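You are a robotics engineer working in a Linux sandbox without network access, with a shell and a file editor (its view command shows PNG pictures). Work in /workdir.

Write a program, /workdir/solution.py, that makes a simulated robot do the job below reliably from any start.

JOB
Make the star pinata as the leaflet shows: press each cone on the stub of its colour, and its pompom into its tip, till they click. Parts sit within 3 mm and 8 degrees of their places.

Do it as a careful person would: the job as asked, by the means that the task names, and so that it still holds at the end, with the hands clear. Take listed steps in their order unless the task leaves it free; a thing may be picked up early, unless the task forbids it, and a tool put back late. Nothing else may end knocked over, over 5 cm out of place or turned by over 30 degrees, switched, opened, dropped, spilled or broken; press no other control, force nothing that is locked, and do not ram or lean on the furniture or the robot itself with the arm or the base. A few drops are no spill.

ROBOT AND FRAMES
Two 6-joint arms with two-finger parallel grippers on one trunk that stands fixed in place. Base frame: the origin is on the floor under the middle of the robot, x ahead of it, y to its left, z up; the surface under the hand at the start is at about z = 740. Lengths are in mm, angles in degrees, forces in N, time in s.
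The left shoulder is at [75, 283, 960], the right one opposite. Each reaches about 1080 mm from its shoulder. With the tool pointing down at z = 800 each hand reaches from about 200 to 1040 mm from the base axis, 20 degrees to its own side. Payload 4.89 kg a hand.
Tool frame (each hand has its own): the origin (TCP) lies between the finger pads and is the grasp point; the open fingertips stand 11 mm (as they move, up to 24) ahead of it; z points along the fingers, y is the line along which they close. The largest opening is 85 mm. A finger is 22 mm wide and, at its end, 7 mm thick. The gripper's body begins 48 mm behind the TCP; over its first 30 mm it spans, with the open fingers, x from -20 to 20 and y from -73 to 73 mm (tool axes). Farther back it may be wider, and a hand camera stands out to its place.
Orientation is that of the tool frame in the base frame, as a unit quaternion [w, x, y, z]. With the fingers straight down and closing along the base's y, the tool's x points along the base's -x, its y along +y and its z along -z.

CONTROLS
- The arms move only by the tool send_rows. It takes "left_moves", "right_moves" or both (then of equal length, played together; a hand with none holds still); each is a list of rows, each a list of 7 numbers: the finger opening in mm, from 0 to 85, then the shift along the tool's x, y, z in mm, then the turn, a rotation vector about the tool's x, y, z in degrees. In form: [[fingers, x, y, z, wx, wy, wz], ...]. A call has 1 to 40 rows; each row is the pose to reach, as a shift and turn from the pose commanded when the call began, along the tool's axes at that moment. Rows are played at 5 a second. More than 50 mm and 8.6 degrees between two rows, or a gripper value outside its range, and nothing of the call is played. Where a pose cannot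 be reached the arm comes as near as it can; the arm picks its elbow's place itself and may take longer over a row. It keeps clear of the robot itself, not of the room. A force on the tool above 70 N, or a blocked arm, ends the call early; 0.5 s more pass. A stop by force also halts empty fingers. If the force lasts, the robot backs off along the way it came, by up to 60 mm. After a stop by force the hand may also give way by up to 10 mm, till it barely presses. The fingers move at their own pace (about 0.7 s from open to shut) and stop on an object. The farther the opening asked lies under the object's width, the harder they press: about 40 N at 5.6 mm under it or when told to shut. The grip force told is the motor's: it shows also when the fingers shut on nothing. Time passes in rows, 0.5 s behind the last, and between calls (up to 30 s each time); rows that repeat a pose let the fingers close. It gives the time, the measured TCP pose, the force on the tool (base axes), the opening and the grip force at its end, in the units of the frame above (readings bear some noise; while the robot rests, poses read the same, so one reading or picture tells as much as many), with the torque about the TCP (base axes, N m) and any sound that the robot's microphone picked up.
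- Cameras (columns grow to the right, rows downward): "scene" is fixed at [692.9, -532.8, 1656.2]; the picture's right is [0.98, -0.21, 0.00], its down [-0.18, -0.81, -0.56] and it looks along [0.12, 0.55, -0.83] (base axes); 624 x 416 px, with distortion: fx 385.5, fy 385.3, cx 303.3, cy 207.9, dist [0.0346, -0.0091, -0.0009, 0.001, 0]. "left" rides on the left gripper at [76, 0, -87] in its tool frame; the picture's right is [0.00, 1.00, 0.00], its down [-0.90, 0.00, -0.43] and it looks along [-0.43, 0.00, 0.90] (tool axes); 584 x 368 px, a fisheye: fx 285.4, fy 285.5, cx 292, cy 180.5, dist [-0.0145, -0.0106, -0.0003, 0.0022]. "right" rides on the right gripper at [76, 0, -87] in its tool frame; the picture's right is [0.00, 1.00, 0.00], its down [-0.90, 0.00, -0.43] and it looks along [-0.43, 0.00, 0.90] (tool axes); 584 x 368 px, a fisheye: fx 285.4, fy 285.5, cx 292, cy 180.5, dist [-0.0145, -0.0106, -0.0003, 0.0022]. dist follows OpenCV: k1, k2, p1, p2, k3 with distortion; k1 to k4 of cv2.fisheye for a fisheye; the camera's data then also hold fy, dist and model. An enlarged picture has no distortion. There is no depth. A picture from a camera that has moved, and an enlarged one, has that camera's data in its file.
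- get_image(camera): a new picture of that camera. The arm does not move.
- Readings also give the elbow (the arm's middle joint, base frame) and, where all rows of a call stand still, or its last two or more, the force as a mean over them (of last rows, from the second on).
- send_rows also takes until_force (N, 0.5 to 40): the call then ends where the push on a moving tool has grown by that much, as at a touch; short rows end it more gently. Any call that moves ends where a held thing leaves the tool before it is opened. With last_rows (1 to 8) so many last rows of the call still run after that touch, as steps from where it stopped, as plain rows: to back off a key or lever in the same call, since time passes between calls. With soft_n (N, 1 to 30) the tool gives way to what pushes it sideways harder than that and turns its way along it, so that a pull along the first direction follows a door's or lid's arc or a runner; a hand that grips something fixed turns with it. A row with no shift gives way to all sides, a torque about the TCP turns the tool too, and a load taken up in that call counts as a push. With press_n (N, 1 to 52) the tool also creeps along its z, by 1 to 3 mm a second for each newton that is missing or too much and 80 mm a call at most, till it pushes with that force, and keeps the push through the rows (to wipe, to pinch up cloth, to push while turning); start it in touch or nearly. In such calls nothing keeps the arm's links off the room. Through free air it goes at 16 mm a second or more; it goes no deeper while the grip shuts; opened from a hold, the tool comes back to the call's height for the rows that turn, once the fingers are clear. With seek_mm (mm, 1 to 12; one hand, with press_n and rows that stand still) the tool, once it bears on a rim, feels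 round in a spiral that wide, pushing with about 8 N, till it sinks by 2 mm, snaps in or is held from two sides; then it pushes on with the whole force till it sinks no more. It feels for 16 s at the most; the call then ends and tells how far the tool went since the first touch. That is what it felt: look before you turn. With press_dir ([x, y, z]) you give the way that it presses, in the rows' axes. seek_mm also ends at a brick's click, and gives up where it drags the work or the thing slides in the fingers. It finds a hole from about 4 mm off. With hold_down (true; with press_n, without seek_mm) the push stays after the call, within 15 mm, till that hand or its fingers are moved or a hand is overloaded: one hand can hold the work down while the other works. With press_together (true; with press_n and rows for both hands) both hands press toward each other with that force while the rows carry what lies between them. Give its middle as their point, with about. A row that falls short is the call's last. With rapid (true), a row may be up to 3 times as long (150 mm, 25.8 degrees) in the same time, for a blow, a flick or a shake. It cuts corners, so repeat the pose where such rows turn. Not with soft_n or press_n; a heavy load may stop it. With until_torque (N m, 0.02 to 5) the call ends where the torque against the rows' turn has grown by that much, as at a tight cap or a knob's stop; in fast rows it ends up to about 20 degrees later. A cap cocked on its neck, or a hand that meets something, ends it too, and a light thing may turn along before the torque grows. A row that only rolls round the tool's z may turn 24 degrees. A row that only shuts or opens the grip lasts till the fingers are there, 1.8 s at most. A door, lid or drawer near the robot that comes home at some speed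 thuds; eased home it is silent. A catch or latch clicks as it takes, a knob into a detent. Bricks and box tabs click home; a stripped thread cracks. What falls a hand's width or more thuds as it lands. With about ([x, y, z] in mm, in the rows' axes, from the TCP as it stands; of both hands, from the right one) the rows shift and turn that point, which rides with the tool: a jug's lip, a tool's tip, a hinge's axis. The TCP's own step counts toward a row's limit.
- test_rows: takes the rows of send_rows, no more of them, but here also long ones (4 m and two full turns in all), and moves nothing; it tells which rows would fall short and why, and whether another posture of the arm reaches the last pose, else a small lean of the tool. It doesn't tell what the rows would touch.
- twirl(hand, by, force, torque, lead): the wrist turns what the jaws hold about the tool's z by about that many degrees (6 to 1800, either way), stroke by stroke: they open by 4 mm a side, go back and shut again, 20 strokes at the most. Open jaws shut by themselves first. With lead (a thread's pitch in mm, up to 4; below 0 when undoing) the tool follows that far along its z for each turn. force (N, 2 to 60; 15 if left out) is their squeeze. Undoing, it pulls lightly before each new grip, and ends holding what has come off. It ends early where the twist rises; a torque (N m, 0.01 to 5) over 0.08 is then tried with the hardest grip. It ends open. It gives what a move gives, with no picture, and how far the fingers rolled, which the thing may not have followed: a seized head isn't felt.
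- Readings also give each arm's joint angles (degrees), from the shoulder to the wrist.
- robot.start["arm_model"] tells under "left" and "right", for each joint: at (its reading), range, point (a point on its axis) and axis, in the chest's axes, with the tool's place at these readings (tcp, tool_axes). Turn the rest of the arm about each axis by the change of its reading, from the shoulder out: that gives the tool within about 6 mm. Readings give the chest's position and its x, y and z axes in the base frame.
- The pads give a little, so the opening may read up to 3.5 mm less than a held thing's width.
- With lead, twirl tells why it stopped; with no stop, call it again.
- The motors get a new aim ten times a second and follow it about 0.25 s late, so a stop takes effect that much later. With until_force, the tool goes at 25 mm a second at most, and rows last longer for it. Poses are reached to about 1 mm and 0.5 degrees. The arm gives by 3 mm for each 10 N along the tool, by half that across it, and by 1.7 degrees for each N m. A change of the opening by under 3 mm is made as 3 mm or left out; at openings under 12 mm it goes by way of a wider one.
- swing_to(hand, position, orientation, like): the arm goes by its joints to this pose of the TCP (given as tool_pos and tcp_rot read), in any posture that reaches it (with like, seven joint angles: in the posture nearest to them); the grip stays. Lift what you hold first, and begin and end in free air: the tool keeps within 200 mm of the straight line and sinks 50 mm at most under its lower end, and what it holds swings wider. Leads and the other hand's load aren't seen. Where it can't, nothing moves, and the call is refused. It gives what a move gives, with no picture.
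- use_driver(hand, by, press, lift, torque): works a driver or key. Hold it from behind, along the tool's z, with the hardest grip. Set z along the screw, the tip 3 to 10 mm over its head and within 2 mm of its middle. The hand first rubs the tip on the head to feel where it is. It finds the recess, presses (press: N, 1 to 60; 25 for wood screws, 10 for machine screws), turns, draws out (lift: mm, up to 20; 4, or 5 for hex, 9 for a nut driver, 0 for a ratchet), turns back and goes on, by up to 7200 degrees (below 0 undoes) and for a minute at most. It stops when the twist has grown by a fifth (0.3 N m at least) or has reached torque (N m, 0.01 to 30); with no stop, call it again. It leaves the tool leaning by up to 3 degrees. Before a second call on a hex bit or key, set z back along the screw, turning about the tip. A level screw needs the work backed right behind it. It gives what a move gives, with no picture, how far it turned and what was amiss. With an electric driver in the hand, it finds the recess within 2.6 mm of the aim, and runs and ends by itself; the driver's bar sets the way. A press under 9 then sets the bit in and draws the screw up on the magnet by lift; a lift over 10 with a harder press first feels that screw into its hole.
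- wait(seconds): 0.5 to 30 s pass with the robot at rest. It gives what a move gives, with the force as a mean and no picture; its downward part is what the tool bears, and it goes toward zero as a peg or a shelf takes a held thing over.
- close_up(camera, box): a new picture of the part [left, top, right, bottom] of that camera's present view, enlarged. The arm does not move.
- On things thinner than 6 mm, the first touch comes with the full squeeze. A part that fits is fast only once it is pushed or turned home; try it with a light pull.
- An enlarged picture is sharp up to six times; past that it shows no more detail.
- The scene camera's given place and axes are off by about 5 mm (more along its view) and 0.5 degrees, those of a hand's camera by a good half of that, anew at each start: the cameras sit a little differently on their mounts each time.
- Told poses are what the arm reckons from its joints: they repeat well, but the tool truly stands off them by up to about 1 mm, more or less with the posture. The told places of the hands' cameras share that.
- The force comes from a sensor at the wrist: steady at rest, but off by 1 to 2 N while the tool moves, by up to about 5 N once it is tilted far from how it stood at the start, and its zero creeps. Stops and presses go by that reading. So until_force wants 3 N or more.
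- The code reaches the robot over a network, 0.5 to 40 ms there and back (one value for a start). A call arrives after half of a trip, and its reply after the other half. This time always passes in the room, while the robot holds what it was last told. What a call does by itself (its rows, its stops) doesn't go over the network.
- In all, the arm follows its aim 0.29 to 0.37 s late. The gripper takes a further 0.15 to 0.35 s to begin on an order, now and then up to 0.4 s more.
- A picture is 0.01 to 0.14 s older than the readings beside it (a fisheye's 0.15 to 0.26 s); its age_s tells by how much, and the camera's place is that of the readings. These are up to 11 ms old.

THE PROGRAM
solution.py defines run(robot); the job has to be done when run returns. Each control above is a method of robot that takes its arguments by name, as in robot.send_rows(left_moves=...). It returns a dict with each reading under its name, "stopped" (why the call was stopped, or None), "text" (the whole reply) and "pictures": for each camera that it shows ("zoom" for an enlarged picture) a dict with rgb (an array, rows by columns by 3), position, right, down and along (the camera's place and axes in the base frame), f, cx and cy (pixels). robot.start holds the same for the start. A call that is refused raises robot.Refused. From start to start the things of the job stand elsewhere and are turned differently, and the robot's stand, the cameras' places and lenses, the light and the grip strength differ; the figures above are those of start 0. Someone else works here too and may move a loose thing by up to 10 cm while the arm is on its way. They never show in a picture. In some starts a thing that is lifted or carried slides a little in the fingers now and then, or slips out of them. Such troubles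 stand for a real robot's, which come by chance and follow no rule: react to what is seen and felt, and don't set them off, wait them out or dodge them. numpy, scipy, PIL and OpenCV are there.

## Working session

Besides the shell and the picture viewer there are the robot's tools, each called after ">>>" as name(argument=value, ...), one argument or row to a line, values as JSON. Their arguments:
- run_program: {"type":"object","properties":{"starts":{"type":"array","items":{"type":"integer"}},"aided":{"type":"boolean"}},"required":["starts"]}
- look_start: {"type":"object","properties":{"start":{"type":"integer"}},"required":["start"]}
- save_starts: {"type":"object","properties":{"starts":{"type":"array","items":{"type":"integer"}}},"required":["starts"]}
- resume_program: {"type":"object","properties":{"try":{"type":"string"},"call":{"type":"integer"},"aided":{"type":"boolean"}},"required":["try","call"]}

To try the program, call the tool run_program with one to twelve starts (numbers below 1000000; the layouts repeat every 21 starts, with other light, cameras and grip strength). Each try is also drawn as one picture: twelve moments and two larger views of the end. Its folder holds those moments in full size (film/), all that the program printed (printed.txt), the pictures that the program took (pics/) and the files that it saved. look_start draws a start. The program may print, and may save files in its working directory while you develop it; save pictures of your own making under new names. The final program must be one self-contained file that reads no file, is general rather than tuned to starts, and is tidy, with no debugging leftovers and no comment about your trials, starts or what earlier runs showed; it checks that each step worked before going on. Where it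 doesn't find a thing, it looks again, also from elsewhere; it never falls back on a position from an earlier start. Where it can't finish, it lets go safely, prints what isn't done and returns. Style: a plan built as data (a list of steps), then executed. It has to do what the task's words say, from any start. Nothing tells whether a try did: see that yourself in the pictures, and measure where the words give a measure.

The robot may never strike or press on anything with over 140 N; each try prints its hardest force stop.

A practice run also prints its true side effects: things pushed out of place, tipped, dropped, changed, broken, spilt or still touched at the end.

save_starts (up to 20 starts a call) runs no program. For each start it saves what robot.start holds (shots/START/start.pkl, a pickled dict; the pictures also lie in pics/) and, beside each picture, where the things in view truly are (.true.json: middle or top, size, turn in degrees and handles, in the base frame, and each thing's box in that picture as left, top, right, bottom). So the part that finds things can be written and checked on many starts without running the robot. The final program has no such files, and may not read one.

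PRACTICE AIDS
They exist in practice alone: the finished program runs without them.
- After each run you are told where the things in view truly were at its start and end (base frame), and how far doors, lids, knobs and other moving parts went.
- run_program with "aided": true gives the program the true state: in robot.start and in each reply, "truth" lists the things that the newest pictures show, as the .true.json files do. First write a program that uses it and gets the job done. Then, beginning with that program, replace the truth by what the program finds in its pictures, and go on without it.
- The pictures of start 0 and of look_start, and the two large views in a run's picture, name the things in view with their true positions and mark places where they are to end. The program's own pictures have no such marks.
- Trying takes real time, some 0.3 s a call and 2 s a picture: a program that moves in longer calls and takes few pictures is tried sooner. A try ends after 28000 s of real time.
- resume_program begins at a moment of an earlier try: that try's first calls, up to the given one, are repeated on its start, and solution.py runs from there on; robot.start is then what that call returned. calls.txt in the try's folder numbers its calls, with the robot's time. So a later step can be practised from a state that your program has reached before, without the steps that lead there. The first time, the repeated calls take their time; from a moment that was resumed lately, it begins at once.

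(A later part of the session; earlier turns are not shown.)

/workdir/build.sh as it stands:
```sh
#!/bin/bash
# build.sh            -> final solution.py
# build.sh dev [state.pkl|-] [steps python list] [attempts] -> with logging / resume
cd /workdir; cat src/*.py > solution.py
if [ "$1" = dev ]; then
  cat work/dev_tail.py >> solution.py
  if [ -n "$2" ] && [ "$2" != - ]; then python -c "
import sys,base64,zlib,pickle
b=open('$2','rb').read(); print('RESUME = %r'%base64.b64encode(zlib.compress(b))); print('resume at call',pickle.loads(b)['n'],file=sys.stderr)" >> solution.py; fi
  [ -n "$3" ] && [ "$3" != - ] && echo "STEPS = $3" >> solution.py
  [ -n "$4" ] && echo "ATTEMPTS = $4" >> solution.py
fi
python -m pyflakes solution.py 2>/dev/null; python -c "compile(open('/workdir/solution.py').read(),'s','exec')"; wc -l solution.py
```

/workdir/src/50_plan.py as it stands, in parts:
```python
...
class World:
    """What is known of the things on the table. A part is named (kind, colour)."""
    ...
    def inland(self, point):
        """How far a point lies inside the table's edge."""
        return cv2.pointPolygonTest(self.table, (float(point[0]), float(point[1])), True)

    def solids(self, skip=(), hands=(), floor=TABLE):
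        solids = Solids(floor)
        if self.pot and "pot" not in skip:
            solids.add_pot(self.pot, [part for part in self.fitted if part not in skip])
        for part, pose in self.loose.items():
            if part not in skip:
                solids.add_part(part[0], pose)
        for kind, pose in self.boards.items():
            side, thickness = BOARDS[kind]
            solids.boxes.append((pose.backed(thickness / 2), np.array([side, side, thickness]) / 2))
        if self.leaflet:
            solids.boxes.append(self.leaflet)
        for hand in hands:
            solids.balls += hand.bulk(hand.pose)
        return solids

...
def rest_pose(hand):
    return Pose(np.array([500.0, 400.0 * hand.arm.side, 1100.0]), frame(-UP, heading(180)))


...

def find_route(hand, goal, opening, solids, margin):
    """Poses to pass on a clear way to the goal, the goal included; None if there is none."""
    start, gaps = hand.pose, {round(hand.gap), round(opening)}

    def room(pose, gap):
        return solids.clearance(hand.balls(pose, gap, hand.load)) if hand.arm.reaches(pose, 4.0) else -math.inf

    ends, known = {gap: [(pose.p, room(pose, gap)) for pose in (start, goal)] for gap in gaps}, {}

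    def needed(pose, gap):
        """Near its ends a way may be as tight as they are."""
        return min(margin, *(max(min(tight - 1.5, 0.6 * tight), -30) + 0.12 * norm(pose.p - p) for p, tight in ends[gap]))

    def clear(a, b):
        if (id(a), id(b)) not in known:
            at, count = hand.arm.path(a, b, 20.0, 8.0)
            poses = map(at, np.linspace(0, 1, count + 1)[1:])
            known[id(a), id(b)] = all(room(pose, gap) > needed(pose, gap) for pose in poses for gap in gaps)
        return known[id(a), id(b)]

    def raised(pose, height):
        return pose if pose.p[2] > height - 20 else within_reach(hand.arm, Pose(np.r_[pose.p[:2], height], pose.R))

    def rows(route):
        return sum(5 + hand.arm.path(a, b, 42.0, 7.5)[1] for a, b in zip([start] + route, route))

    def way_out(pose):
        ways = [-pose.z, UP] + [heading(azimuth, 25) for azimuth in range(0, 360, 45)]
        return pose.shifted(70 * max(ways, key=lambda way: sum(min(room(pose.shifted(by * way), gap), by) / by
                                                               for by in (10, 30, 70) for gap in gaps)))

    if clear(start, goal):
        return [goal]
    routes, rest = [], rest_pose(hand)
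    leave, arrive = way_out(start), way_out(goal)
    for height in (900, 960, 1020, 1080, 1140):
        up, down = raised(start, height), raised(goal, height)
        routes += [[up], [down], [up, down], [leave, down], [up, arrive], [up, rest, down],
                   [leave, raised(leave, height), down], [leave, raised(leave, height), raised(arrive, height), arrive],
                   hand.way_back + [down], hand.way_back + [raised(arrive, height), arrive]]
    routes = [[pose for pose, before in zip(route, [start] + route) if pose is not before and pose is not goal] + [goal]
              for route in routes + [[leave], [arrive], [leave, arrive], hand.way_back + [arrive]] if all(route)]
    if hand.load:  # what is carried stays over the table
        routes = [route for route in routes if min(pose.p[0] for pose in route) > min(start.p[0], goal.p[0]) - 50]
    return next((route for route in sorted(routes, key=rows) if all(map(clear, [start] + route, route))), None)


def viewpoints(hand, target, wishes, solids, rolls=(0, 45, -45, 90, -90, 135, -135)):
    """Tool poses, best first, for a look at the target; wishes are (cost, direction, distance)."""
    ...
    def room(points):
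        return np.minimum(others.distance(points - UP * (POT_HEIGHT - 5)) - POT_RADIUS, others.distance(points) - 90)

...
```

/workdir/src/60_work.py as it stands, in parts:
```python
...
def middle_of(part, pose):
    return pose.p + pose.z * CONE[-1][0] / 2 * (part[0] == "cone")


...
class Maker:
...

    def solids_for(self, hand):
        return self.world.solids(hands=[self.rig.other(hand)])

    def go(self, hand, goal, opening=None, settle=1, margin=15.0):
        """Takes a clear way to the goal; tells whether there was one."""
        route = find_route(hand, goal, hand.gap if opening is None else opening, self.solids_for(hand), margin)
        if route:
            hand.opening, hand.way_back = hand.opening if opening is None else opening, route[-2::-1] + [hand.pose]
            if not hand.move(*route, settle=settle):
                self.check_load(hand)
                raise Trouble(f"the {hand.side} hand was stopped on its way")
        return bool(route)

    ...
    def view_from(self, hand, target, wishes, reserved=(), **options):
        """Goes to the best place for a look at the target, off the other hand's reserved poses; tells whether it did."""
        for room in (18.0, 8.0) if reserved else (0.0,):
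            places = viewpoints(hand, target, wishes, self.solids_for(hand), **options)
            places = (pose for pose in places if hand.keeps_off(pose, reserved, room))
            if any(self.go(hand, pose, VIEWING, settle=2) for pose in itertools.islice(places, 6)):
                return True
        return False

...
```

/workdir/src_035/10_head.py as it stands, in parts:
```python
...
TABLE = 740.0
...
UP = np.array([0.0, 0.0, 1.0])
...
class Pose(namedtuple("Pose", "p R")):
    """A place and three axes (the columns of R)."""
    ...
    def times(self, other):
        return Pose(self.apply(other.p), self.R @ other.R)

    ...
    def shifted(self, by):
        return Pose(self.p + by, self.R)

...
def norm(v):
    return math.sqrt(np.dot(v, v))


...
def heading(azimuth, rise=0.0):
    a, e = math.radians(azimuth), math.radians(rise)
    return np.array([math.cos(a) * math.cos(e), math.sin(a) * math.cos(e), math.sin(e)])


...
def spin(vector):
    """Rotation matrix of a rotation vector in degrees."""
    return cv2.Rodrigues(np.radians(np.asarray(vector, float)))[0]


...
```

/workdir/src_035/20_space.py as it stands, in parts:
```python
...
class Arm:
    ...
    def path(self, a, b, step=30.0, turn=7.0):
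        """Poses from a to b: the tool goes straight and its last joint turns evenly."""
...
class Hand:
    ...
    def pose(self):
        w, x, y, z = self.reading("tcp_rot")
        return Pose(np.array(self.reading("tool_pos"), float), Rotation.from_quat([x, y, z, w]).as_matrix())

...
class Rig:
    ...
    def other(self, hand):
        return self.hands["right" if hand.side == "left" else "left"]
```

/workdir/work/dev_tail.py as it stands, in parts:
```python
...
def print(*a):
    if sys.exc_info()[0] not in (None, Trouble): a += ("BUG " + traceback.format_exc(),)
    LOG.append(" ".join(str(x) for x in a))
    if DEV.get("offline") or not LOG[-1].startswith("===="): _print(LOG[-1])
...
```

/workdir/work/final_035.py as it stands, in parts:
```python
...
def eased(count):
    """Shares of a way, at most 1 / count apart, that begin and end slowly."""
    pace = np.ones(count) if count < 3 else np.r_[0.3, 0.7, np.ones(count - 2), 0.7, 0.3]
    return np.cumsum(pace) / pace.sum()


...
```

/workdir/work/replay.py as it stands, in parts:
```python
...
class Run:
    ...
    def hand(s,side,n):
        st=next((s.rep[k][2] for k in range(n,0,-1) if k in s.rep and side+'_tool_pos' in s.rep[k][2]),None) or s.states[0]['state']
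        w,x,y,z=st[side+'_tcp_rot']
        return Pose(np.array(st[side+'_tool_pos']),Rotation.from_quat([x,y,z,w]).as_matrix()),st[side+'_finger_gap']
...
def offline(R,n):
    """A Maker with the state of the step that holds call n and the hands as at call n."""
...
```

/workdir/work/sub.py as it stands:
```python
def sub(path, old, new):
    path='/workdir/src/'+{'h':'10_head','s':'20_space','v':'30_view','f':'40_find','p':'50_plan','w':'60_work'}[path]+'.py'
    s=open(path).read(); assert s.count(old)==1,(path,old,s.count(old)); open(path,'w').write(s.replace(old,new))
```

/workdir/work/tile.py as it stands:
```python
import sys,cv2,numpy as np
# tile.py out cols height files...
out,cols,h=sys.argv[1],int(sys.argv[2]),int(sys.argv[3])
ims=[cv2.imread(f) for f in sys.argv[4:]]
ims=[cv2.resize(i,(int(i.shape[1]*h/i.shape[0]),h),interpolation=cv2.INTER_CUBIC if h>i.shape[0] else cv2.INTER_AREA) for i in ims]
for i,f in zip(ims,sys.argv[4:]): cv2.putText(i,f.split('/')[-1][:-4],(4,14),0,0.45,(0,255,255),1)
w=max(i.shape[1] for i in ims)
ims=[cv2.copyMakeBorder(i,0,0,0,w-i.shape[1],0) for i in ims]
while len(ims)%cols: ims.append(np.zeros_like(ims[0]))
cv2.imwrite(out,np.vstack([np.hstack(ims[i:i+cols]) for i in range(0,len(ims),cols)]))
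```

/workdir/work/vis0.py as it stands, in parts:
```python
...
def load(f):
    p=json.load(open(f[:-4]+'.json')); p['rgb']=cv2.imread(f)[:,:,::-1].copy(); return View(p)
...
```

View /tmp/t.png

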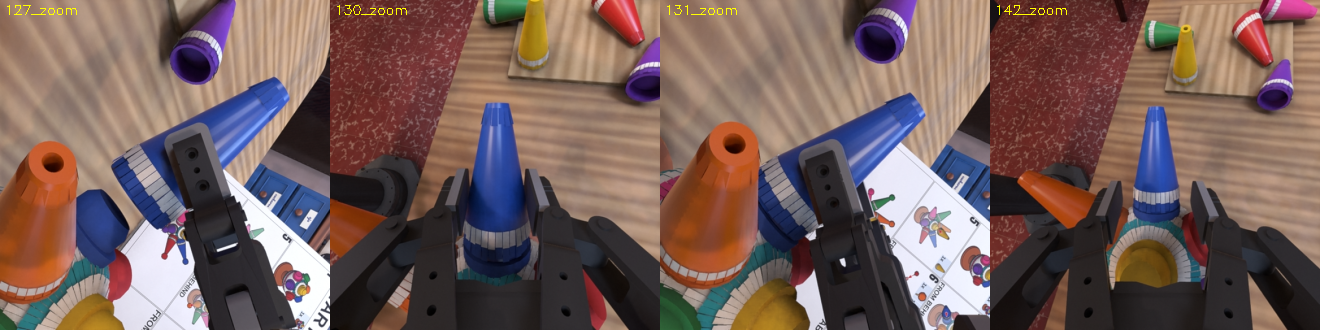

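```bash
cd /workdir && cat work/replay.py && cat work/sub.py && sed -n 1,60p work/t10.py && grep -n "def find_table" -A32 src/40_find.py
```

```text
exec(open('/workdir/work/lib.py').read())
import os
def unplain(x):
    if isinstance(x, tuple) and len(x) == 3 and isinstance(x[0], str) and x[0] == "__pose": return Pose(x[1], x[2])
    if isinstance(x, dict): return {k: unplain(v) for k, v in x.items()}
    if type(x) in (list, tuple): return type(x)(unplain(v) for v in x)
    return x
class Run:
    def __init__(s,name):
        s.dir=f'/workdir/runs/{name}'
        s.rep={n:(nm,a,r) for n,nm,a,r in pickle.load(open(s.dir+'/replies.pkl','rb'))}
        s.pic=dict(zip([n for n in sorted(s.rep) if s.rep[n][0]=='close_up'][::-1],sorted(glob.glob(s.dir+'/pics/*_zoom.png'),key=lambda f:int(os.path.basename(f).split('_')[0]))[::-1]))
        s.states=[unplain(pickle.load(open(f,'rb'))) for f in sorted(glob.glob(s.dir+'/state_*.pkl'))]
        s.err={k:h['mount_error'] for k,h in s.states[-1]['hands'].items()}
        s.notes=unplain(pickle.load(open(s.dir+'/notes.pkl','rb'))) if os.path.exists(s.dir+'/notes.pkl') else []
    def hand(s,side,n):
        st=next((s.rep[k][2] for k in range(n,0,-1) if k in s.rep and side+'_tool_pos' in s.rep[k][2]),None) or s.states[0]['state']
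        w,x,y,z=st[side+'_tcp_rot']
        return Pose(np.array(st[side+'_tool_pos']),Rotation.from_quat([x,y,z,w]).as_matrix()),st[side+'_finger_gap']
    def view(s,n,target=None):
        nm,a,r=s.rep[n]; side=a['camera']
        v=View(dict(r['pictures']['zoom'],rgb=cv2.imread(s.pic[n])[...,::-1]),side,s.err[side]); v.n=n
        for q in ('left','right'):
            pose,gap=s.hand(q,n); v.hide(pose,finger_boxes(gap)+BODY_BOXES[:1 if q==side else 4])
        return v
    def truth(s,n,name):
        for k in range(n,0,-1):
            for t in (s.rep[k][2].get('truth',[]) if k in s.rep else []):
                if t['name']==name: return t
    def state(s,n): return [x for x in s.states if x['n']<n][-1]
def show_edges(v,pieces,reach=1.2):
    im=draw(v,[p.points for p in pieces if not p.seam])
    for i in range(len(pieces)):
        h=v.edges(pieces,i,reach)
        if h:
            for e in h[4]: cv2.circle(im,tuple(np.round(e).astype(int)),2,(0,0,255),-1)
    return im

def offline(R,n):
    """A Maker with the state of the step that holds call n and the hands as at call n."""
    snap=copy.deepcopy(R.state(n)); state=dict(snap['state'])
    for k in sorted(R.rep):
        if snap['n']<k<=n: state.update({q:v for q,v in R.rep[k][2].items() if q not in('pictures','truth','text')})
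    for h in snap['hands'].values(): h['lens']['rgb']=np.zeros(h['lens']['rgb'],np.uint8)
    class P:
        start=dict(snap['state'],pictures={s:h['lens'] for s,h in snap['hands'].items()}); Refused=RuntimeError
    m=Maker(P()); vars(m.world).update(snap['world']); vars(m).update(snap['maker'])
    for side,h in snap['hands'].items(): vars(m.rig.hands[side]).update(h)
    m.rig.state.update(state)
    t=R.truth(n,'papered pinata pot')
    if t: m.world.pot=pot_pose(t['centre'][0],t['centre'][1],t['yaw']+120)
    return m
def sub(path, old, new):
    path='/workdir/src/'+{'h':'10_head','s':'20_space','v':'30_view','f':'40_find','p':'50_plan','w':'60_work'}[path]+'.py'
    s=open(path).read(); assert s.count(old)==1,(path,old,s.count(old)); open(path,'w').write(s.replace(old,new))
exec(open('/workdir/work/fake.py').read())
_fr=find_route
def find_route(h,g,o,s,m=15): return _fr(h,g,o,s,m)
for n in map(int,sys.argv[1:]):
    rig=Rig(FakeRobot(n)); W=true_world(n); H=rig.hands
    for h in H.values(): put(h,rest_pose(h),60)
    print('== start',n,W.pot.p[:2],'leaflet',W.leaflet is not None)
    for step in PLAN:
        t0=time.time()
        if step[0]=='station':
            spot=choose_station(W,step[1],H.values()); print('  station',spot)
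            W.pot=Pose(spot,W.pot.R)
        if step[0]!='fit': continue
        part=step[1:]; pose=W.loose[part]
        w=H['left'] if pose.p[1]>W.pot.p[1] else H['right']; h=rig.other(w); side=w.arm.side
        put(w,rest_pose(w),57); put(h,rest_pose(h),57)
        if part[1]!=TOP: W.pot=pot_pose(*W.pot.p[:2],side*SERVING+60*RING.index(part[1]))
        g=choose_grasp(W,part,pose,w,True)
        msg=''
        if g:
            L=load_pose(g.tool,pose); 
            msg='cost %.1f %s lean %.0f flip %+.1f ahead %.1f off %.1f tilt %.0f open %.0f'%(g.cost,'direct' if g.direct else 'SHIFT',angle(-L.z,UP),L.z[0],L.p[2],L.p[0],angle(g.tool.z,-UP),g.opening)
            r=find_route(w,g.tool.backed(APPROACH),g.opening,W.solids(hands=[h])); msg+=' route %s'%(len(r) if r else 'NONE')
            put(w,g.tool.shifted(LIFT*UP),g.width-2); w.load=(part,L); del W.loose[part]
            if g.direct:
                c,tool=setting_pose(W,part,L,w,g.width-2,1.0); seat=W.seat(part)
                out=tool.shifted(seat.z*(OVERLAP[part[0]]+14))
                r=find_route(w,out,g.width-2,W.solids(hands=[h]))
                msg+=' set %.1f turn %.0f route %s'%(c,azimuth_of(seat.R.T@tool.times(L).R[:,0]),len(r) if r else 'NONE')
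                put(w,out); used=[]
                for k in range(2):
                    S=W.solids(hands=[w])
                    for i,p in enumerate(itertools.islice((p for p in viewpoints(h,W.joint(part),watching_wishes(W,w,used),S) if h.keeps_off(p,[tool,tool.backed(APPROACH)],18)),6)):
                        r=find_route(h,p,80,W.solids(hands=[w]))
                        if r: break
                    else: msg+=' NOWATCH'; break
                    h.way_back=r[-2::-1]+[h.pose]; put(h,p,80); d=p.times(h.mount).p-W.joint(part); used.append(d)
                    msg+=' | see%d az %.0f rise %.0f r%d'%(i,side*azimuth_of(d)%360,90-angle(d,UP),len(r))
                    if part[1]!=TOP:
                        put(w,tool)
                        b=backing_pose(W,part,h,w)
                        if b is None: msg+=' NOBACK'
                        else:
                            r=find_route(h,b.backed(8),0,W.solids(hands=[w])); msg+=' back %s'%(len(r) if r else 'NONE')
                        put(w,out)
            else:
                tool=next(landing_poses(W,w,w),None); msg+=' landing %s'%('NONE' if tool is None else (tool.times(L).p,round(angle(tool.times(L).z,UP))),)
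            w.load=None
        else: del W.loose[part]; msg='NO GRASP'
        print('  ',part[0][:3],part[1][:3],pose.p.round(),round(angle(pose.z,UP)),msg,'%.1fs'%(time.time()-t0),flush=True)
        W.fitted.append(part)
363:def find_table(views):
364-    return largest_patch(views, "wood", np.array([400.0, -1000.0]), (1200.0, 1000.0), 6)
365-
366-
367-def find_leaflet(views):
368-    """The leaning leaflet as a box (pose, half sizes), from its lower edge on the table."""
369-    outline = largest_patch(views, "white", np.array([850.0, -600.0]), (1300.0, 700.0), 3)
370-    if outline is None:
371-        return None
372-    corners = cv2.approxPolyDP(outline, 10, True)[:, 0].astype(float)
373-    sides = [(a, b) for a, b in zip(corners, np.roll(corners, -1, 0))
374-             if abs((b - a)[1]) > abs((b - a)[0]) and min(a[0], b[0]) < corners[:, 0].min() + 30]
375-    if not sides:
376-        return None
377-    first, second = sorted(max(sides, key=lambda side: norm(side[1] - side[0])), key=lambda corner: corner[0])
378-    width, height, lean = LEAFLET
379-    along = np.r_[unit(second - first), 0.0]
380-    upward = heading(azimuth_of(along) - math.copysign(90, along[1]), 90 - lean)
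381-    middle = np.r_[first, TABLE] + along * width / 2 + upward * height / 2
382-    return Pose(middle, frame(upward, along)), np.array([width / 2 + 15, 12.0, height / 2 + 10])
```

```bash
cd /workdir && grep -n "take (cone, green)" -B14 -A12 runs/031_start7/log.txt | cut -c1-250 | head -60
```

```text
331-  #161 t330 R 2 rows  -> [749.9  71.9 952.4] F[-0.2  0.4 -0.3] gap 54.3/0 of 54.0
332-  watch (cone, green) left
333-    #162 t334 R 18 rows  -> [639.2 140.2 985.1] F[ 1.5 -0.8 -1.2] gap 80.3/0 of 80.0
334-fetch (cone, green) left
335-  #163 t337 L 11 rows  -> [685.2 449.4 911.9] F[-0.6 -0.3  0.2] gap 80.3/0 of 80.0
336-  #164 close_up left
337-  = locate 1/1 views green cone mid [680.9 448.1 763.2] az -2 tilt 88 [truth #164 [681. 448. 763.] tilt 87 yaw 88.0] like (0.98) (0.3s)
338-  = choose_grasp Grasp(cost 1.2 <[675.5 448.2 774.7] z az 178.4 tilt 168.3 x az -1.6> open 54 direct True) load <[-36.9   0.   21.2] z az 0.0 tilt 104.0 x az -180.0> (0.6s)
339-  #165 t343 L 23 rows  -> [684.9 448.2 834.7] F[ 0.2 -0.5 -0.2] gap 54.3/0 of 53.7
340-  #166 t345 L 7 rows  -> [685.3 448.  818.8] F[ 0.5 -0.8  0.4] gap 54.3/0 of 53.7
341-  #167 close_up left
342-  = locate 2/2 views green cone mid [681.  448.4 763.4] az -2 tilt 88 [truth #167 [681. 448. 763.] tilt 87 yaw 88.0] like (0.97, 0.88) (0.7s)
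343-  = choose_grasp Grasp(cost 0.6 <[675.5 448.6 774.8] z az 178.4 tilt 168.4 x az -1.6> open 54 direct True) load <[-36.9   0.   21.2] z az -0.0 tilt 104.0 x az 180.0> (0.1s)
344-  #168 t347 L 1 rows  -> [683.9 448.1 818.9] F[ 0.7 -0.9  0.6] gap 54.3/0 of 53.7
345:  take (cone, green) left Grasp(cost 0.6 <[675.5 448.6 774.8] z az 178.4 tilt 168.4 x az -1.6> open 54 direct True)
346-    #169 t350 L 10 rows {'until_force': 5} -> [675.8 448.2 774.4] F[ 0.2 -1.4  0.8] gap 54.3/0 of 53.7
347-    #170 t351 L 2 rows  -> [675.8 448.3 774.4] F[-0.1 -1.3  1. ] gap 39.5/12 of 35.4
348-    #171 t353 L 5 rows  -> [675.7 448.1 814.1] F[ 0.3 -0.9 -0.5] gap 39.5/12 of 35.4
349-set_on (cone, green) left
350-  watch (cone, green) left
351-  #172 t360 L 28 rows  -> [706.4 296.5 897.4] F[-0.1 -0.2  0.5] gap 39.5/11 of 35.4
352-  #173 t361 L 18 rows  -> [715.6 256.9 896.6] F[ 0.2 -0.4  0.4] gap 35.1/0 of 35.4 heard: thud stopped in row 6 (left hand): the held thing left the tool; the commanded pose is now the measured one
353-fit cone green: the left hand was stopped on its way
354-recover
355-  #174 t364 L 10 rows  -> [ 499.4  400.1 1099.5] F[-0.1  0.   0.4] gap 35.1/0 of 35.4
356-  #175 t368 R 16 rows  -> [ 500.1 -400.4 1099.8] F[-0.1  0.5 -0.4] gap 80.3/0 of 80.0
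357-  survey
--
381-        leaflet <[1132.4  159.7  868.6] z az -9.1 tilt 30.0 x az 80.9> (4.4s)
382-present (cone, green) left
383-  watch (cone, green) left
384-    #184 t389 R 18 rows  -> [640.3 140.9 985.7] F[ 1.5 -1.  -1.1] gap 80.3/0 of 80.0
385-fetch (cone, green) left
386-  #185 t392 L 11 rows  -> [717.  276.8 903.3] F[ 0.  -0.6  0.9] gap 80.1/0 of 80.0
387-  #186 close_up left
388-  = locate 1/1 views green cone mid [711.5 279.2 756.3] az -160 tilt 101 [truth #186 [712. 279. 756.] tilt 101 yaw -70.0] like (0.97) (0.3s)
389-  = choose_grasp Grasp(cost 1.5 <[713.4 283.  773.9] z az -12.7 tilt 161.2 x az -159.4> open 54 direct True) load <[-37.9  -0.   20.3] z az 0.0 tilt 95.0 x az -180.0> (0.5s)
390-  #187 t396 L 10 rows  -> [698.7 286.4 816.7] F[-0.4  0.7  0.1] gap 54.1/0 of 53.7
391-  #188 close_up left
392-  = locate 2/2 views green cone mid [711.2 278.9 756.8] az -160 tilt 100 [truth #188 [712. 279. 756.] tilt 101 yaw -70.0] like (0.97, 0.94) (0.7s)
393-  = choose_grasp Grasp(cost 1.4 <[713.4 282.8 774.3] z az -14.3 tilt 161.9 x az -159.5> open 54 direct True) load <[-37.9  -0.   20.3] z az -0.0 tilt 95.0 x az 180.0> (0.3s)
394-  #189 t398 L 1 rows  -> [700.1 285.6 816.7] F[-0.2  0.7  0.3] gap 54.1/0 of 53.7
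395:  take (cone, green) left Grasp(cost 1.4 <[713.4 282.8 774.3] z az -14.3 tilt 161.9 x az -159.5> open 54 direct True)
396-    #190 t400 L 10 rows {'until_force': 5} -> [713.5 282.9 774.6] F[0.  0.9 0.1] gap 54.1/0 of 53.7
397-    #191 t402 L 2 rows  -> [713.6 282.9 774.9] F[-0.3  0.8  0. ] gap 38.7/11 of 35.5
398-    #192 t403 L 5 rows  -> [713.5 282.9 815.1] F[-1.   0.4 -0.8] gap 38.7/10 of 35.5
399-set_on (cone, green) left
400-  watch (cone, green) left
401-  #193 t410 L 26 rows  -> [733.2 178.7 898.8] F[ 0.4 -0.5  0.2] gap 39.3/12 of 35.5
402-  #194 close_up left
403-  #195 close_up right
404-    like (0.89, 0.93) taker (0.72, 0.83)
405-    like (0.89, 0.93) taker (0.72, 0.83)
406-  = measure seat [-0.7 -0.  29.8] lean 1.2 moved [-0.5 -0.6  0.5] 1.5 | green cone mid [727.1 191.  885.7] az 101 tilt 66 [truth #195 [728. 191. 885.] tilt 66 yaw -169.0] | pot [750.   71.4 830.4] yaw -79.3 [truth #195 [750.  71. 812.] tilt 0 yaw
407-  #196 t412 L 2 rows  -> [733.4 178.5 900.4] F[ 0.5 -0.2 -0.4] gap 39.3/12 of 35.5
--
448-        leaflet <[1132.4  159.7  868.6] z az -9.1 tilt 30.0 x az 80.9> (3.7s)
449-present (cone, green) left
450-  watch (cone, green) left
451-    #215 t454 R 18 rows  -> [638.8 140.2 985.1] F[ 1.1 -0.9 -1.3] gap 80.3/0 of 80.0
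```

```bash
cd /workdir && cat > solution.py <<'EOF'
def run(robot):
    print(robot.start["text"])
    robot.get_image(camera="left")
    robot.get_image(camera="scene")
    print(robot.wait(seconds=1.0)["text"][:300])
    robot.get_image(camera="scene")
EOF
```

```text
(no output)
```

>>> resume_program(
  try="035_start49",
  call=135,
)

```text
start 49: the program ran to its end; ended at 294 s after 4 calls; force stops 0; side effects: pinata cone green on the floor; picture: runs/036_start49/film.png
truly, at the start (base frame, mm): papered pinata pot middle [851.0, 112.0, 812.0], turned 164.0 degrees; yellow cone middle [726.0, 367.0, 795.0], turned -88.0 degrees; red cone middle [842.0, 436.0, 765.0], turned 37.0 degrees; blue cone middle [813.0, 524.0, 765.0], turned 149.0 degrees; orange cone middle [802.0, 370.0, 795.0], turned -88.0 degrees; green cone middle [681.0, 448.0, 763.0], turned 88.0 degrees; pink cone middle [891.0, 518.0, 765.0], turned 91.0 degrees; purple cone middle [883.0, 360.0, 765.0], turned 167.0 degrees; yellow pompom middle [676.0, -166.0, 750.0], turned 115.0 degrees; red pompom middle [800.0, -95.0, 768.0], turned -90.0 degrees; blue pompom middle [865.0, -95.0, 768.0], turned -90.0 degrees; orange pompom middle [878.0, -290.0, 750.0], turned -178.0 degrees; green pompom middle [735.0, -225.0, 768.0], turned -90.0 degrees; pink pompom middle [810.0, -282.0, 750.0], turned 109.0 degrees; purple pompom middle [712.0, -298.0, 749.0], turned -50.0 degrees; cone board middle [799.0, 446.0, 744.0], turned -88.0 degrees
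truly, at the end (base frame, mm): papered pinata pot middle [751.0, 73.0, 812.0], turned -79.0 degrees; yellow cone middle [726.0, 367.0, 795.0], turned -88.0 degrees; red cone middle [842.0, 436.0, 765.0], turned 37.0 degrees; blue cone middle [840.0, 42.0, 874.0], turned 79.0 degrees; orange cone middle [823.0, 134.0, 874.0], turned -30.0 degrees; green cone middle [418.0, 245.0, 16.0], turned -146.0 degrees; pink cone middle [891.0, 518.0, 765.0], turned 91.0 degrees; purple cone middle [883.0, 360.0, 765.0], turned 167.0 degrees; yellow pompom middle [676.0, -166.0, 750.0], turned 115.0 degrees; red pompom middle [800.0, -95.0, 768.0], turned -90.0 degrees; blue pompom middle [865.0, -95.0, 768.0], turned -90.0 degrees; orange pompom middle [878.0, -290.0, 750.0], turned -178.0 degrees; pink pompom middle [810.0, -282.0, 750.0], turned 109.0 degrees; purple pompom middle [712.0, -298.0, 749.0], turned -50.0 degrees; cone board middle [799.0, 446.0, 744.0], turned -88.0 degrees
clock: 292.4
left_tool_pos: [675.8, 443.8, 899.8]
left_tcp_rot: [0.003, 0.993, -0.056, -0.103]
left_force: [-0.3, -0.1, -1.0]
left_moment: [0.03, 0.02, -0.01]
left_finger_gap: 35.7
left_gripper_force: 0.1
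left_joint angles: [-13.5, 28.7, 0.0, 88.0, 105.3, 93.1, 160.3]
left_elbow: [260.0, 460.8, 1333.2]
right_tool_pos: [498.3, -399.1, 1099.3]
right_tcp_rot: [0.002, 0.001, 1.0, 0.001]
right_force: [-0.3, -0.3, 0.2]
right_moment: [0.05, -0.03, -0.02]
right_finger_gap: 54.4
right_gripper_force: 0.0
right_joint angles: [-15.1, -9.9, 0.0, 105.4, 95.7, 89.9, -15.1]
right_elbow: [-8.9, -394.0, 1379.2]
left joints allow a turn about the tool's z of: [330.0, -10.0]
chest position: [0.1, 0.0, 959.8]
chest axes: [[1.0, 0.0001, -0.0001], [-0.0001, 1.0, -0.0001], [0.0001, 0.0001, 1.0]]
heard: thud, thud
stopped in row 7 (left hand): the held thing left the tool; the commanded pose is now the measured one
clock: 294.0
left_tool_pos: [675.8, 443.7, 899.9]
left_tcp_rot: [0.003, 0.993, -0.056, -0.103]
left_force: [-0.2, -0.1, -0.9]
left_mean force: [-0.13, -0.12, -0.93]
left_moment: [0.04, 0.05, 0.0]
left_finger_gap: 35.7
left_gripper_force: 0.2
left_joint angles: [-13.5, 28.7, 0.0, 88.0, 105.3, 93.1, 1
```

```bash
cd /workdir && ./build.sh && md5sum solution.py && ls -t runs | head -3
```

```text
2160 solution.py
c366ef1ede57f82fa9850c90527b2fdc  solution.py
036_start49
035_start82
035_start68
```

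```bash
cd /workdir && ls runs/036_start49/pics runs/036_start49/film | head -40; python work/tile.py /tmp/t.png 3 330 $(ls runs/036_start49/pics/*.png | tail -3)
```

```text
runs/036_start49/film:
00_0s.png
01_25s.png
02_44s.png
03_70s.png
04_91s.png
05_110s.png
06_135s.png
07_163s.png
08_196s.png
09_233s.png
10_280s.png
11_294s.png

runs/036_start49/pics:
167_left.json
167_left.png
168_scene.json
168_scene.png
170_scene.json
170_scene.png
```

View /tmp/t.png

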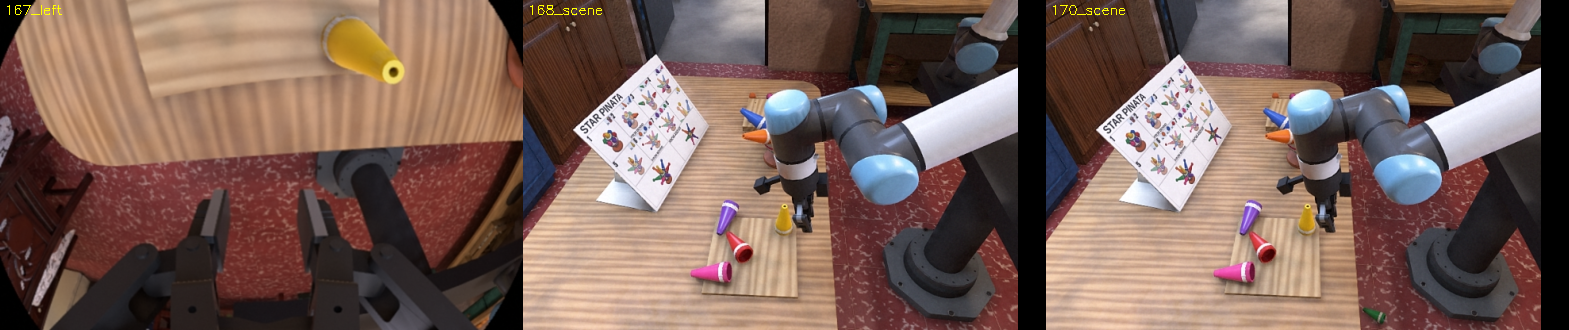

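```bash
cd /workdir && cat > work/edge.py <<'EOF'
exec(open('/workdir/work/replay.py').read())
def hazard(inland,h): return 0.5*math.exp(-max(inland,0)/(8+0.2*max(h,0)))
tot=[]
for d in sorted(glob.glob(f'/workdir/runs/{sys.argv[1]}_start*')):
    R=Run(os.path.basename(d)); tab=R.states[-1]['world']['table']
    W=World(); W.table=tab
    edge=[ (y,next(x for x in range(400,900,2) if W.inland((x,y))>0)) for y in (-300,0,300)]
    per={}; 
    for kind,n,w in [x for x in R.notes if x[0]=='world']:
        if n not in R.rep: continue
        nm,a,r=R.rep[n]
        for side in ('left','right'):
            L=w['loads'][side]
            if not L or side+'_moves' not in a or a.get('until_force') or len(a)>1: continue
            p0,_=R.hand(side,n-1)
            for row in a[side+'_moves']:
                P=p0.times(Pose(np.array(row[1:4]),spin(row[4:7])))
                m=middle_of(L[0],P.times(L[1]))
                per.setdefault(L[0],[]).append((W.inland(m),m[2]-TABLE-15,hazard(W.inland(m),m[2]-TABLE-15)))
    al=np.vstack([np.array(v) for v in per.values()])
    print(os.path.basename(d),edge,'rows',len(al),'mean hazard %.3f'%al[:,2].mean(),'min inland',[f"{k[0][0]}{k[1][:2]}:{min(x[0] for x in v):.0f}/{np.mean([x[2] for x in v]):.2f}" for k,v in per.items() if np.mean([x[2] for x in v])>0.03])
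    tot.append(al)
al=np.vstack(tot); print(al[:,2].mean(),[ (q,(al[:,0]<q).mean().round(3),(al[al[:,0]<q,2].sum()/al[:,2].sum()).round(2)) for q in (30,50,70,90,110,130)])
EOF
python work/edge.py 034
```

```text
034_start22 [(-300, 602), (0, 602), (300, 602)] rows 566 mean hazard 0.021 min inland ['cye:39/0.09']
034_start24 [(-300, 650), (0, 650), (300, 650)] rows 469 mean hazard 0.030 min inland ['cgr:51/0.03', 'cye:105/0.05', 'pre:70/0.03', 'ppu:69/0.04', 'ppi:70/0.03', 'pye:82/0.07']
034_start25 [(-300, 606), (0, 606), (300, 606)] rows 501 mean hazard 0.016 min inland ['cgr:38/0.04', 'cye:47/0.03', 'pye:132/0.03']
034_start27 [(-300, 602), (0, 602), (300, 604)] rows 564 mean hazard 0.009 min inland []
034_start34 [(-300, 606), (0, 606), (300, 608)] rows 513 mean hazard 0.020 min inland ['cgr:15/0.07', 'cye:83/0.05', 'pye:112/0.03']
034_start36 [(-300, 604), (0, 602), (300, 604)] rows 526 mean hazard 0.026 min inland ['cbl:23/0.07', 'cye:54/0.09']
034_start37 [(-300, 602), (0, 602), (300, 602)] rows 546 mean hazard 0.013 min inland ['pye:135/0.03']
034_start39 [(-300, 606), (0, 606), (300, 606)] rows 520 mean hazard 0.018 min inland ['pye:77/0.04']
034_start44 [(-300, 606), (0, 606), (300, 606)] rows 611 mean hazard 0.010 min inland ['pye:65/0.03']
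034_start47 [(-300, 610), (0, 610), (300, 610)] rows 651 mean hazard 0.014 min inland []
034_start59 [(-300, 656), (0, 654), (300, 654)] rows 765 mean hazard 0.045 min inland ['cgr:76/0.04', 'cye:80/0.07', 'por:60/0.04', 'pre:46/0.05', 'ppu:51/0.07', 'ppi:36/0.04', 'pgr:56/0.05', 'pye:93/0.08']
034_start61 [(-300, 660), (0, 658), (300, 658)] rows 539 mean hazard 0.038 min inland ['cgr:73/0.03', 'cye:46/0.09', 'por:64/0.04', 'pbl:60/0.04', 'pre:51/0.07', 'ppu:63/0.04', 'ppi:64/0.04', 'pgr:65/0.05', 'pye:97/0.03']
0.02200993976540799 [(30, np.float64(0.002), np.float64(0.01)), (50, np.float64(0.015), np.float64(0.06)), (70, np.float64(0.066), np.float64(0.29)), (90, np.float64(0.173), np.float64(0.48)), (110, np.float64(0.292), np.float64(0.67)), (130, np.float64(0.545), np.float64(0.83))]
```

```bash
cd /workdir && python - <<'EOF'
exec(open('work/sub.py').read())
sub('p','''    def solids(self, skip=(), hands=(), floor=TABLE):''','''    def peril(self, point):
        """From 0 to 1, how readily a part that falls from this point bounces off the table."""
        return math.exp(-max(self.inland(point), 0) / (8 + 0.2 * max(point[2] - TABLE, 0)))

    def solids(self, skip=(), hands=(), floor=TABLE):''')
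sub('p','''def find_route(hand, goal, opening, solids, margin):
    """Poses to pass on a clear way to the goal, the goal included; None if there is none."""
    start, gaps = hand.pose, {round(hand.gap), round(opening)}
''','''def find_route(world, hand, goal, opening, margin):
    """Poses to pass on a clear way to the goal, the goal included; None if there is none."""
    start, gaps, solids = hand.pose, {round(hand.gap), round(opening)}, world.solids(hands=[hand.rig.other(hand)])
''')
sub('p','''    ends, known = {gap: [(pose.p, room(pose, gap)) for pose in (start, goal)] for gap in gaps}, {}
''','''    ends, known, costs = {gap: [(pose.p, room(pose, gap)) for pose in (start, goal)] for gap in gaps}, {}, {}
''')
sub('p','''    def rows(route):
        return sum(5 + hand.arm.path(a, b, 42.0, 7.5)[1] for a, b in zip([start] + route, route))
''','''    def cost(a, b):
        """The rows from a to b; with a load, those near the table's edge count many times."""
        if (id(a), id(b)) not in costs:
            peril = np.mean([world.peril(p) for p in np.linspace(a.p, b.p, 9)[1::2]]) if hand.load else 0.0
            costs[id(a), id(b)] = (5 + hand.arm.path(a, b, 42.0, 7.5)[1]) * (1 + 25 * peril)
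        return costs[id(a), id(b)]
''')
sub('p','''    if clear(start, goal):
        return [goal]
    routes, rest = [], rest_pose(hand)
    leave, arrive = way_out(start), way_out(goal)
''','''    routes, rest = [[]], rest_pose(hand)
    if hand.load and norm(goal.p - start.p) > 80 and world.inland(start.p) < 130:
        for azimuth, by, rise in itertools.product((0, 45, -45), (50, 100), (0, 35, 70)):
            inward = start.shifted(by * heading(azimuth) + rise * UP)
            routes += [[inward], [inward, raised(inward, goal.p[2])], [inward, raised(inward, goal.p[2] + 60)]]
    elif clear(start, goal):
        return [goal]
    leave, arrive = way_out(start), way_out(goal)
''')
sub('p','''    return next((route for route in sorted(routes, key=rows) if all(map(clear, [start] + route, route))), None)
''','''    routes.sort(key=lambda route: sum(map(cost, [start] + route, route)))
    return next((route for route in routes if all(map(clear, [start] + route, route))), None)
''')
sub('w','''        route = find_route(hand, goal, hand.gap if opening is None else opening, self.solids_for(hand), margin)
''','''        route = find_route(self.world, hand, goal, hand.gap if opening is None else opening, margin)
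''')
sub('w','''    def solids_for(self, hand):
        return self.world.solids(hands=[self.rig.other(hand)])

''','')
sub('w','''            places = viewpoints(hand, target, wishes, self.solids_for(hand), **options)
''','''            places = viewpoints(hand, target, wishes, self.world.solids(hands=[self.rig.other(hand)]), **options)
''')
EOF
grep -n "solids_for" src/*.py work/dev_tail.py; cat work/lib.py | head -20; grep -n "def find_route" -A62 src/50_plan.py
```

```text
import pickle,sys,time,glob
_src=''.join(open(f).read() for f in sorted(glob.glob('/workdir/src/*.py')))
exec(compile(_src,'solution','exec'))
D=pickle.load(open('/workdir/runs/011_start0/data.pkl','rb'))
ERR={'left':np.zeros(6),'right':np.zeros(6)}
def mk(s):
    v=View(s['pic'],s['side'],ERR[s['side']])
    for side,(pose,gap) in s['poses'].items():
        v.hide(Pose(*pose),finger_boxes(gap)+BODY_BOXES[:1 if side==s['side'] else 4])
    return v
def draw(v,bodies,col=(255,255,255)):
    im=(v.rgb[...,::-1]*255).astype(np.uint8).copy()
    im[v.hidden>0]//=2
    for pts in bodies:
        h=cv2.convexHull(np.clip(v.project(pts),-1e4,1e4).astype(np.float32))
        cv2.polylines(im,[np.round(h*8).astype(np.int32)],True,col,1,cv2.LINE_AA,3)
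    return im
def sheet(ims,cols,name='/workdir/work/t.png',size=None):
    if size: ims=[cv2.resize(i,(size,size),interpolation=cv2.INTER_AREA) for i in ims]
    ims=list(ims)
88:def find_route(world, hand, goal, opening, margin):
89-    """Poses to pass on a clear way to the goal, the goal included; None if there is none."""
90-    start, gaps, solids = hand.pose, {round(hand.gap), round(opening)}, world.solids(hands=[hand.rig.other(hand)])
91-
92-    def room(pose, gap):
93-        return solids.clearance(hand.balls(pose, gap, hand.load)) if hand.arm.reaches(pose, 4.0) else -math.inf
94-
95-    ends, known, costs = {gap: [(pose.p, room(pose, gap)) for pose in (start, goal)] for gap in gaps}, {}, {}
96-
97-    def needed(pose, gap):
98-        """Near its ends a way may be as tight as they are."""
99-        return min(margin, *(max(min(tight - 1.5, 0.6 * tight), -30) + 0.12 * norm(pose.p - p) for p, tight in ends[gap]))
100-
101-    def clear(a, b):
102-        if (id(a), id(b)) not in known:
103-            at, count = hand.arm.path(a, b, 20.0, 8.0)
104-            poses = map(at, np.linspace(0, 1, count + 1)[1:])
105-            known[id(a), id(b)] = all(room(pose, gap) > needed(pose, gap) for pose in poses for gap in gaps)
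106-        return known[id(a), id(b)]
107-
108-    def raised(pose, height):
109-        return pose if pose.p[2] > height - 20 else within_reach(hand.arm, Pose(np.r_[pose.p[:2], height], pose.R))
110-
111-    def cost(a, b):
112-        """The rows from a to b; with a load, those near the table's edge count many times."""
113-        if (id(a), id(b)) not in costs:
114-            peril = np.mean([world.peril(p) for p in np.linspace(a.p, b.p, 9)[1::2]]) if hand.load else 0.0
115-            costs[id(a), id(b)] = (5 + hand.arm.path(a, b, 42.0, 7.5)[1]) * (1 + 25 * peril)
116-        return costs[id(a), id(b)]
117-
118-    def way_out(pose):
119-        ways = [-pose.z, UP] + [heading(azimuth, 25) for azimuth in range(0, 360, 45)]
120-        return pose.shifted(70 * max(ways, key=lambda way: sum(min(room(pose.shifted(by * way), gap), by) / by
121-                                                               for by in (10, 30, 70) for gap in gaps)))
122-
123-    routes, rest = [[]], rest_pose(hand)
124-    if hand.load and norm(goal.p - start.p) > 80 and world.inland(start.p) < 130:
125-        for azimuth, by, rise in itertools.product((0, 45, -45), (50, 100), (0, 35, 70)):
126-            inward = start.shifted(by * heading(azimuth) + rise * UP)
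127-            routes += [[inward], [inward, raised(inward, goal.p[2])], [inward, raised(inward, goal.p[2] + 60)]]
128-    elif clear(start, goal):
129-        return [goal]
130-    leave, arrive = way_out(start), way_out(goal)
131-    for height in (900, 960, 1020, 1080, 1140):
132-        up, down = raised(start, height), raised(goal, height)
133-        routes += [[up], [down], [up, down], [leave, down], [up, arrive], [up, rest, down],
134-                   [leave, raised(leave, height), down], [leave, raised(leave, height), raised(arrive, height), arrive],
135-                   hand.way_back + [down], hand.way_back + [raised(arrive, height), arrive]]
136-    routes = [[pose for pose, before in zip(route, [start] + route) if pose is not before and pose is not goal] + [goal]
137-              for route in routes + [[leave], [arrive], [leave, arrive], hand.way_back + [arrive]] if all(route)]
138-    if hand.load:  # what is carried stays over the table
139-        routes = [route for route in routes if min(pose.p[0] for pose in route) > min(start.p[0], goal.p[0]) - 50]
140-    routes.sort(key=lambda route: sum(map(cost, [start] + route, route)))
141-    return next((route for route in routes if all(map(clear, [start] + route, route))), None)
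142-
143-
144-def viewpoints(hand, target, wishes, solids, rolls=(0, 45, -45, 90, -90, 135, -135)):
145-    """Tool poses, best first, for a look at the target; wishes are (cost, direction, distance)."""
146-    now, toward = hand.pose, unit((hand.arm.base - target) * [1, 1, 0]) - 0.5 * UP
147-    options = []
148-    for cost, direction, distance in wishes:
149-        hindrance = max(0.0, 16 - solids.distance(target + np.outer(np.arange(40, distance, 10), direction)).min()) / 8
150-        for roll in rolls:
```

```bash
cd /workdir && cat > work/t60.py <<'EOF'
exec(open('/workdir/work/replay.py').read())
old={}; exec(open('/workdir/work/final_035.py').read(),old)
def stats(W,h,route):
    n=0; hz=0; low=1e9
    for a,b in zip([h.pose]+route,route):
        at,c=h.arm.path(a,b,42.,7.5)
        for t in eased(c):
            P=at(t); m=middle_of(h.load[0],P.times(h.load[1])); hz+=0.5*W.peril(m-15*UP); n+=1
    return n,hz
T=[]
for d in sorted(glob.glob(f'/workdir/runs/{sys.argv[1]}_start*')):
    R=Run(os.path.basename(d)); notes={n:w for k,n,w in R.notes if k=='world'}
    for n in sorted(notes):
        for side in ('left','right'):
            if n-1 in notes and n-2 in notes and notes[n]['loads'][side] and notes[n-1]['loads'][side] and not notes[n-2]['loads'][side] and n in R.rep and side+'_moves' in R.rep[n][1]:
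                k=n
                while k+1 in notes and k+1 in R.rep and side+'_moves' in R.rep[k+1][1] and not R.rep[k+1][1].get('until_force'): k+=1
                if any(R.rep[j][2]['stopped'] for j in range(n,k+1)): continue
                m=offline(R,n-1); w=notes[n]; W=m.world; W.pot,W.fitted,W.loose=w['pot'],w['fitted'],w['loose']; W.table=R.states[-1]['world']['table']
                h=m.rig.hands[side]; h.load=w['loads'][side]; h.way_back=[]
                goal,_=R.hand(side,k)
                t0=time.process_time(); r0=old['find_route'](h,goal,h.gap,W.solids(hands=[m.rig.other(h)]),15.); t1=time.process_time()
                r1=find_route(W,h,goal,h.gap,15.); t2=time.process_time()
                if r0 and r1:
                    a,b=stats(W,h,r0),stats(W,h,r1); T.append([*a,*b,t1-t0,t2-t1])
                    if a[1]>1 or abs(a[1]-b[1])>.3 or t2-t1>1: print(os.path.basename(d),n,h.load[0],h.pose.p.round(),'inland %.0f'%W.inland(h.pose.p),'old %d %.2f new %d %.2f'%(*a,*b),[p.p.round() for p in r1],'%.1fs'%(t2-t1),flush=True)
                elif bool(r0)!=bool(r1): print(d,n,'DIFFER',bool(r0),bool(r1))
T=np.array(T); print(len(T),T.mean(0).round(2))
EOF
python work/t60.py 034 | cut -c1-260
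```

```text
034_start22 281 ('cone', 'yellow') [640. 311. 813.] inland 39 old 50 5.95 new 55 1.71 [array([740., 311., 813.]), array([ 740.,  311., 1020.]), array([744.,  38., 960.])] 0.8s
034_start22 488 ('pompom', 'pink') [ 636. -195.  810.] inland 36 old 31 0.93 new 35 0.34 [array([ 736., -195.,  845.]), array([ 720., -106.,  929.])] 0.2s
034_start24 95 ('cone', 'blue') [768. 354. 836.] inland 120 old 28 0.71 new 30 0.24 [array([868., 354., 836.]), array([735.,  99., 892.])] 0.2s
034_start24 132 ('cone', 'green') [723. 427. 815.] inland 75 old 17 1.45 new 20 0.24 [array([823., 427., 850.]), array([733.,  92., 896.])] 0.2s
034_start24 271 ('cone', 'yellow') [752. 230. 820.] inland 104 old 30 1.74 new 34 0.71 [array([852., 230., 855.]), array([ 852.,  230., 1017.]), array([743.,  -5., 957.])] 0.7s
034_start24 542 ('pompom', 'yellow') [ 724. -215.  811.] inland 76 old 20 1.50 new 27 0.82 [array([ 824., -215.,  811.]), array([ 824., -215., 1023.]), array([ 738.,   22., 1023.])] 0.4s
034_start25 154 ('cone', 'green') [646. 397. 811.] inland 42 old 30 1.69 new 33 0.17 [array([746., 397., 811.]), array([734.,  99., 895.])] 0.2s
034_start25 300 ('cone', 'yellow') [651. 290. 812.] inland 47 old 25 1.20 new 32 0.73 [array([751., 290., 812.]), array([ 751.,  290., 1020.]), array([743.,   0., 960.])] 0.6s
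034_start27 289 ('cone', 'yellow') [722. 458. 814.] inland 86 old 33 1.01 new 33 0.67 [array([ 730.,  -74., 1020.]), array([730., -74., 957.])] 0.8s
034_start34 135 ('cone', 'green') [622. 533. 814.] inland 14 old 12 0.61 new 17 0.21 [array([722., 533., 814.]), array([733., 164., 900.])] 0.3s
034_start34 273 ('cone', 'yellow') [687. 307. 818.] inland 81 old 40 2.76 new 45 0.94 [array([787., 307., 818.]), array([ 787.,  307., 1019.]), array([755.,  68., 959.])] 0.8s
034_start34 541 ('pompom', 'yellow') [ 723. -339.  810.] inland 119 old 34 1.12 new 37 0.59 [array([ 823., -339.,  880.]), array([ 731.,   73., 1031.])] 0.4s
034_start36 91 ('cone', 'blue') [624. 315. 813.] inland 22 old 11 0.78 new 16 0.29 [array([724., 315., 813.]), array([684.,  -1., 901.])] 0.2s
034_start36 263 ('cone', 'yellow') [700. 102. 813.] inland 99 old 38 4.74 new 41 1.09 [array([800., 102., 813.]), array([ 800.,  102., 1022.]), array([ 711., -101.,  962.])] 0.7s
034_start37 73 ('cone', 'orange') [701. 555. 809.] inland 77 old 19 0.46 new 17 0.10 [array([772., 484., 879.]), array([732.,  77., 895.])] 0.2s
034_start39 289 ('cone', 'yellow') [706. 366. 818.] inland 102 old 29 1.01 new 35 0.59 [array([806., 366., 852.]), array([ 786.,  368., 1018.]), array([743.,  -2., 958.])] 1.0s
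034_start39 572 ('pompom', 'yellow') [ 678. -161.  811.] inland 74 old 34 2.24 new 41 1.18 [array([ 778., -161.,  811.]), array([ 778., -161., 1032.]), array([ 727.,   86., 1032.])] 0.4s
034_start44 615 ('pompom', 'yellow') [ 678. -392.  810.] inland 69 old 25 0.84 new 28 0.30 [array([ 778., -392.,  810.]), array([ 752.,   50., 1027.])] 0.2s
034_start47 283 ('cone', 'yellow') [733. 131. 820.] inland 125 old 26 0.93 new 30 0.62 [array([804., 202., 855.]), array([ 766.,  213., 1018.]), array([737., -84., 958.])] 0.6s
034_start47 460 ('pompom', 'purple') [ 804. -490.  810.] inland 163 old 13 3.43 new 13 3.43 [array([ 500., -400., 1100.])] 0.0s
034_start47 596 ('pompom', 'yellow') [ 736. -518.  810.] inland 128 old 33 0.76 new 36 0.39 [array([ 836., -518.,  846.]), array([ 750.,  -42., 1028.])] 0.3s
034_start59 136 ('cone', 'green') [759. 437. 822.] inland 107 old 31 1.24 new 34 0.43 [array([859., 437., 857.]), array([733., 150., 900.])] 0.2s
034_start59 278 ('cone', 'yellow') [756. 325. 821.] inland 104 old 25 2.17 new 32 0.83 [array([856., 325., 856.]), array([ 856.,  325., 1022.]), array([756.,  55., 962.])] 0.6s
034_start59 599 ('pompom', 'purple') [ 775. -314.  809.] inland 120 old 35 1.91 new 38 0.90 [array([ 875., -314.,  844.]), array([692., -68., 921.])] 0.2s
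034_start59 717 ('pompom', 'yellow') [ 787. -156.  833.] inland 133 old 23 1.27 new 28 1.50 [array([ 787., -156.,  960.]), array([ 743.,   85., 1039.])] 0.2s
034_start61 144 ('cone', 'green') [775. 395. 836.] inland 119 old 25 0.72 new 28 0.28 [array([875., 395., 836.]), array([735.,  66., 892.])] 0.2s
034_start61 285 ('cone', 'yellow') [700. 200. 810.] inland 44 old 24 3.20 new 29 1.00 [array([800., 200., 810.]), array([ 800.,  200., 1016.]), array([747., -48., 956.])] 0.4s
034_start61 398 ('pompom', 'red') [ 708. -249.  810.] inland 51 old 14 0.92 new 19 0.45 [array([ 808., -249.,  810.]), array([ 719., -155.,  928.])] 0.2s
034_start61 594 ('pompom', 'yellow') [ 771. -478.  810.] inland 112 old 30 1.19 new 36 0.87 [array([ 871., -478.,  845.]), array([ 748.,    5., 1028.])] 0.3s
202 [18.72  0.41 20.1   0.25  0.07  0.14]
```

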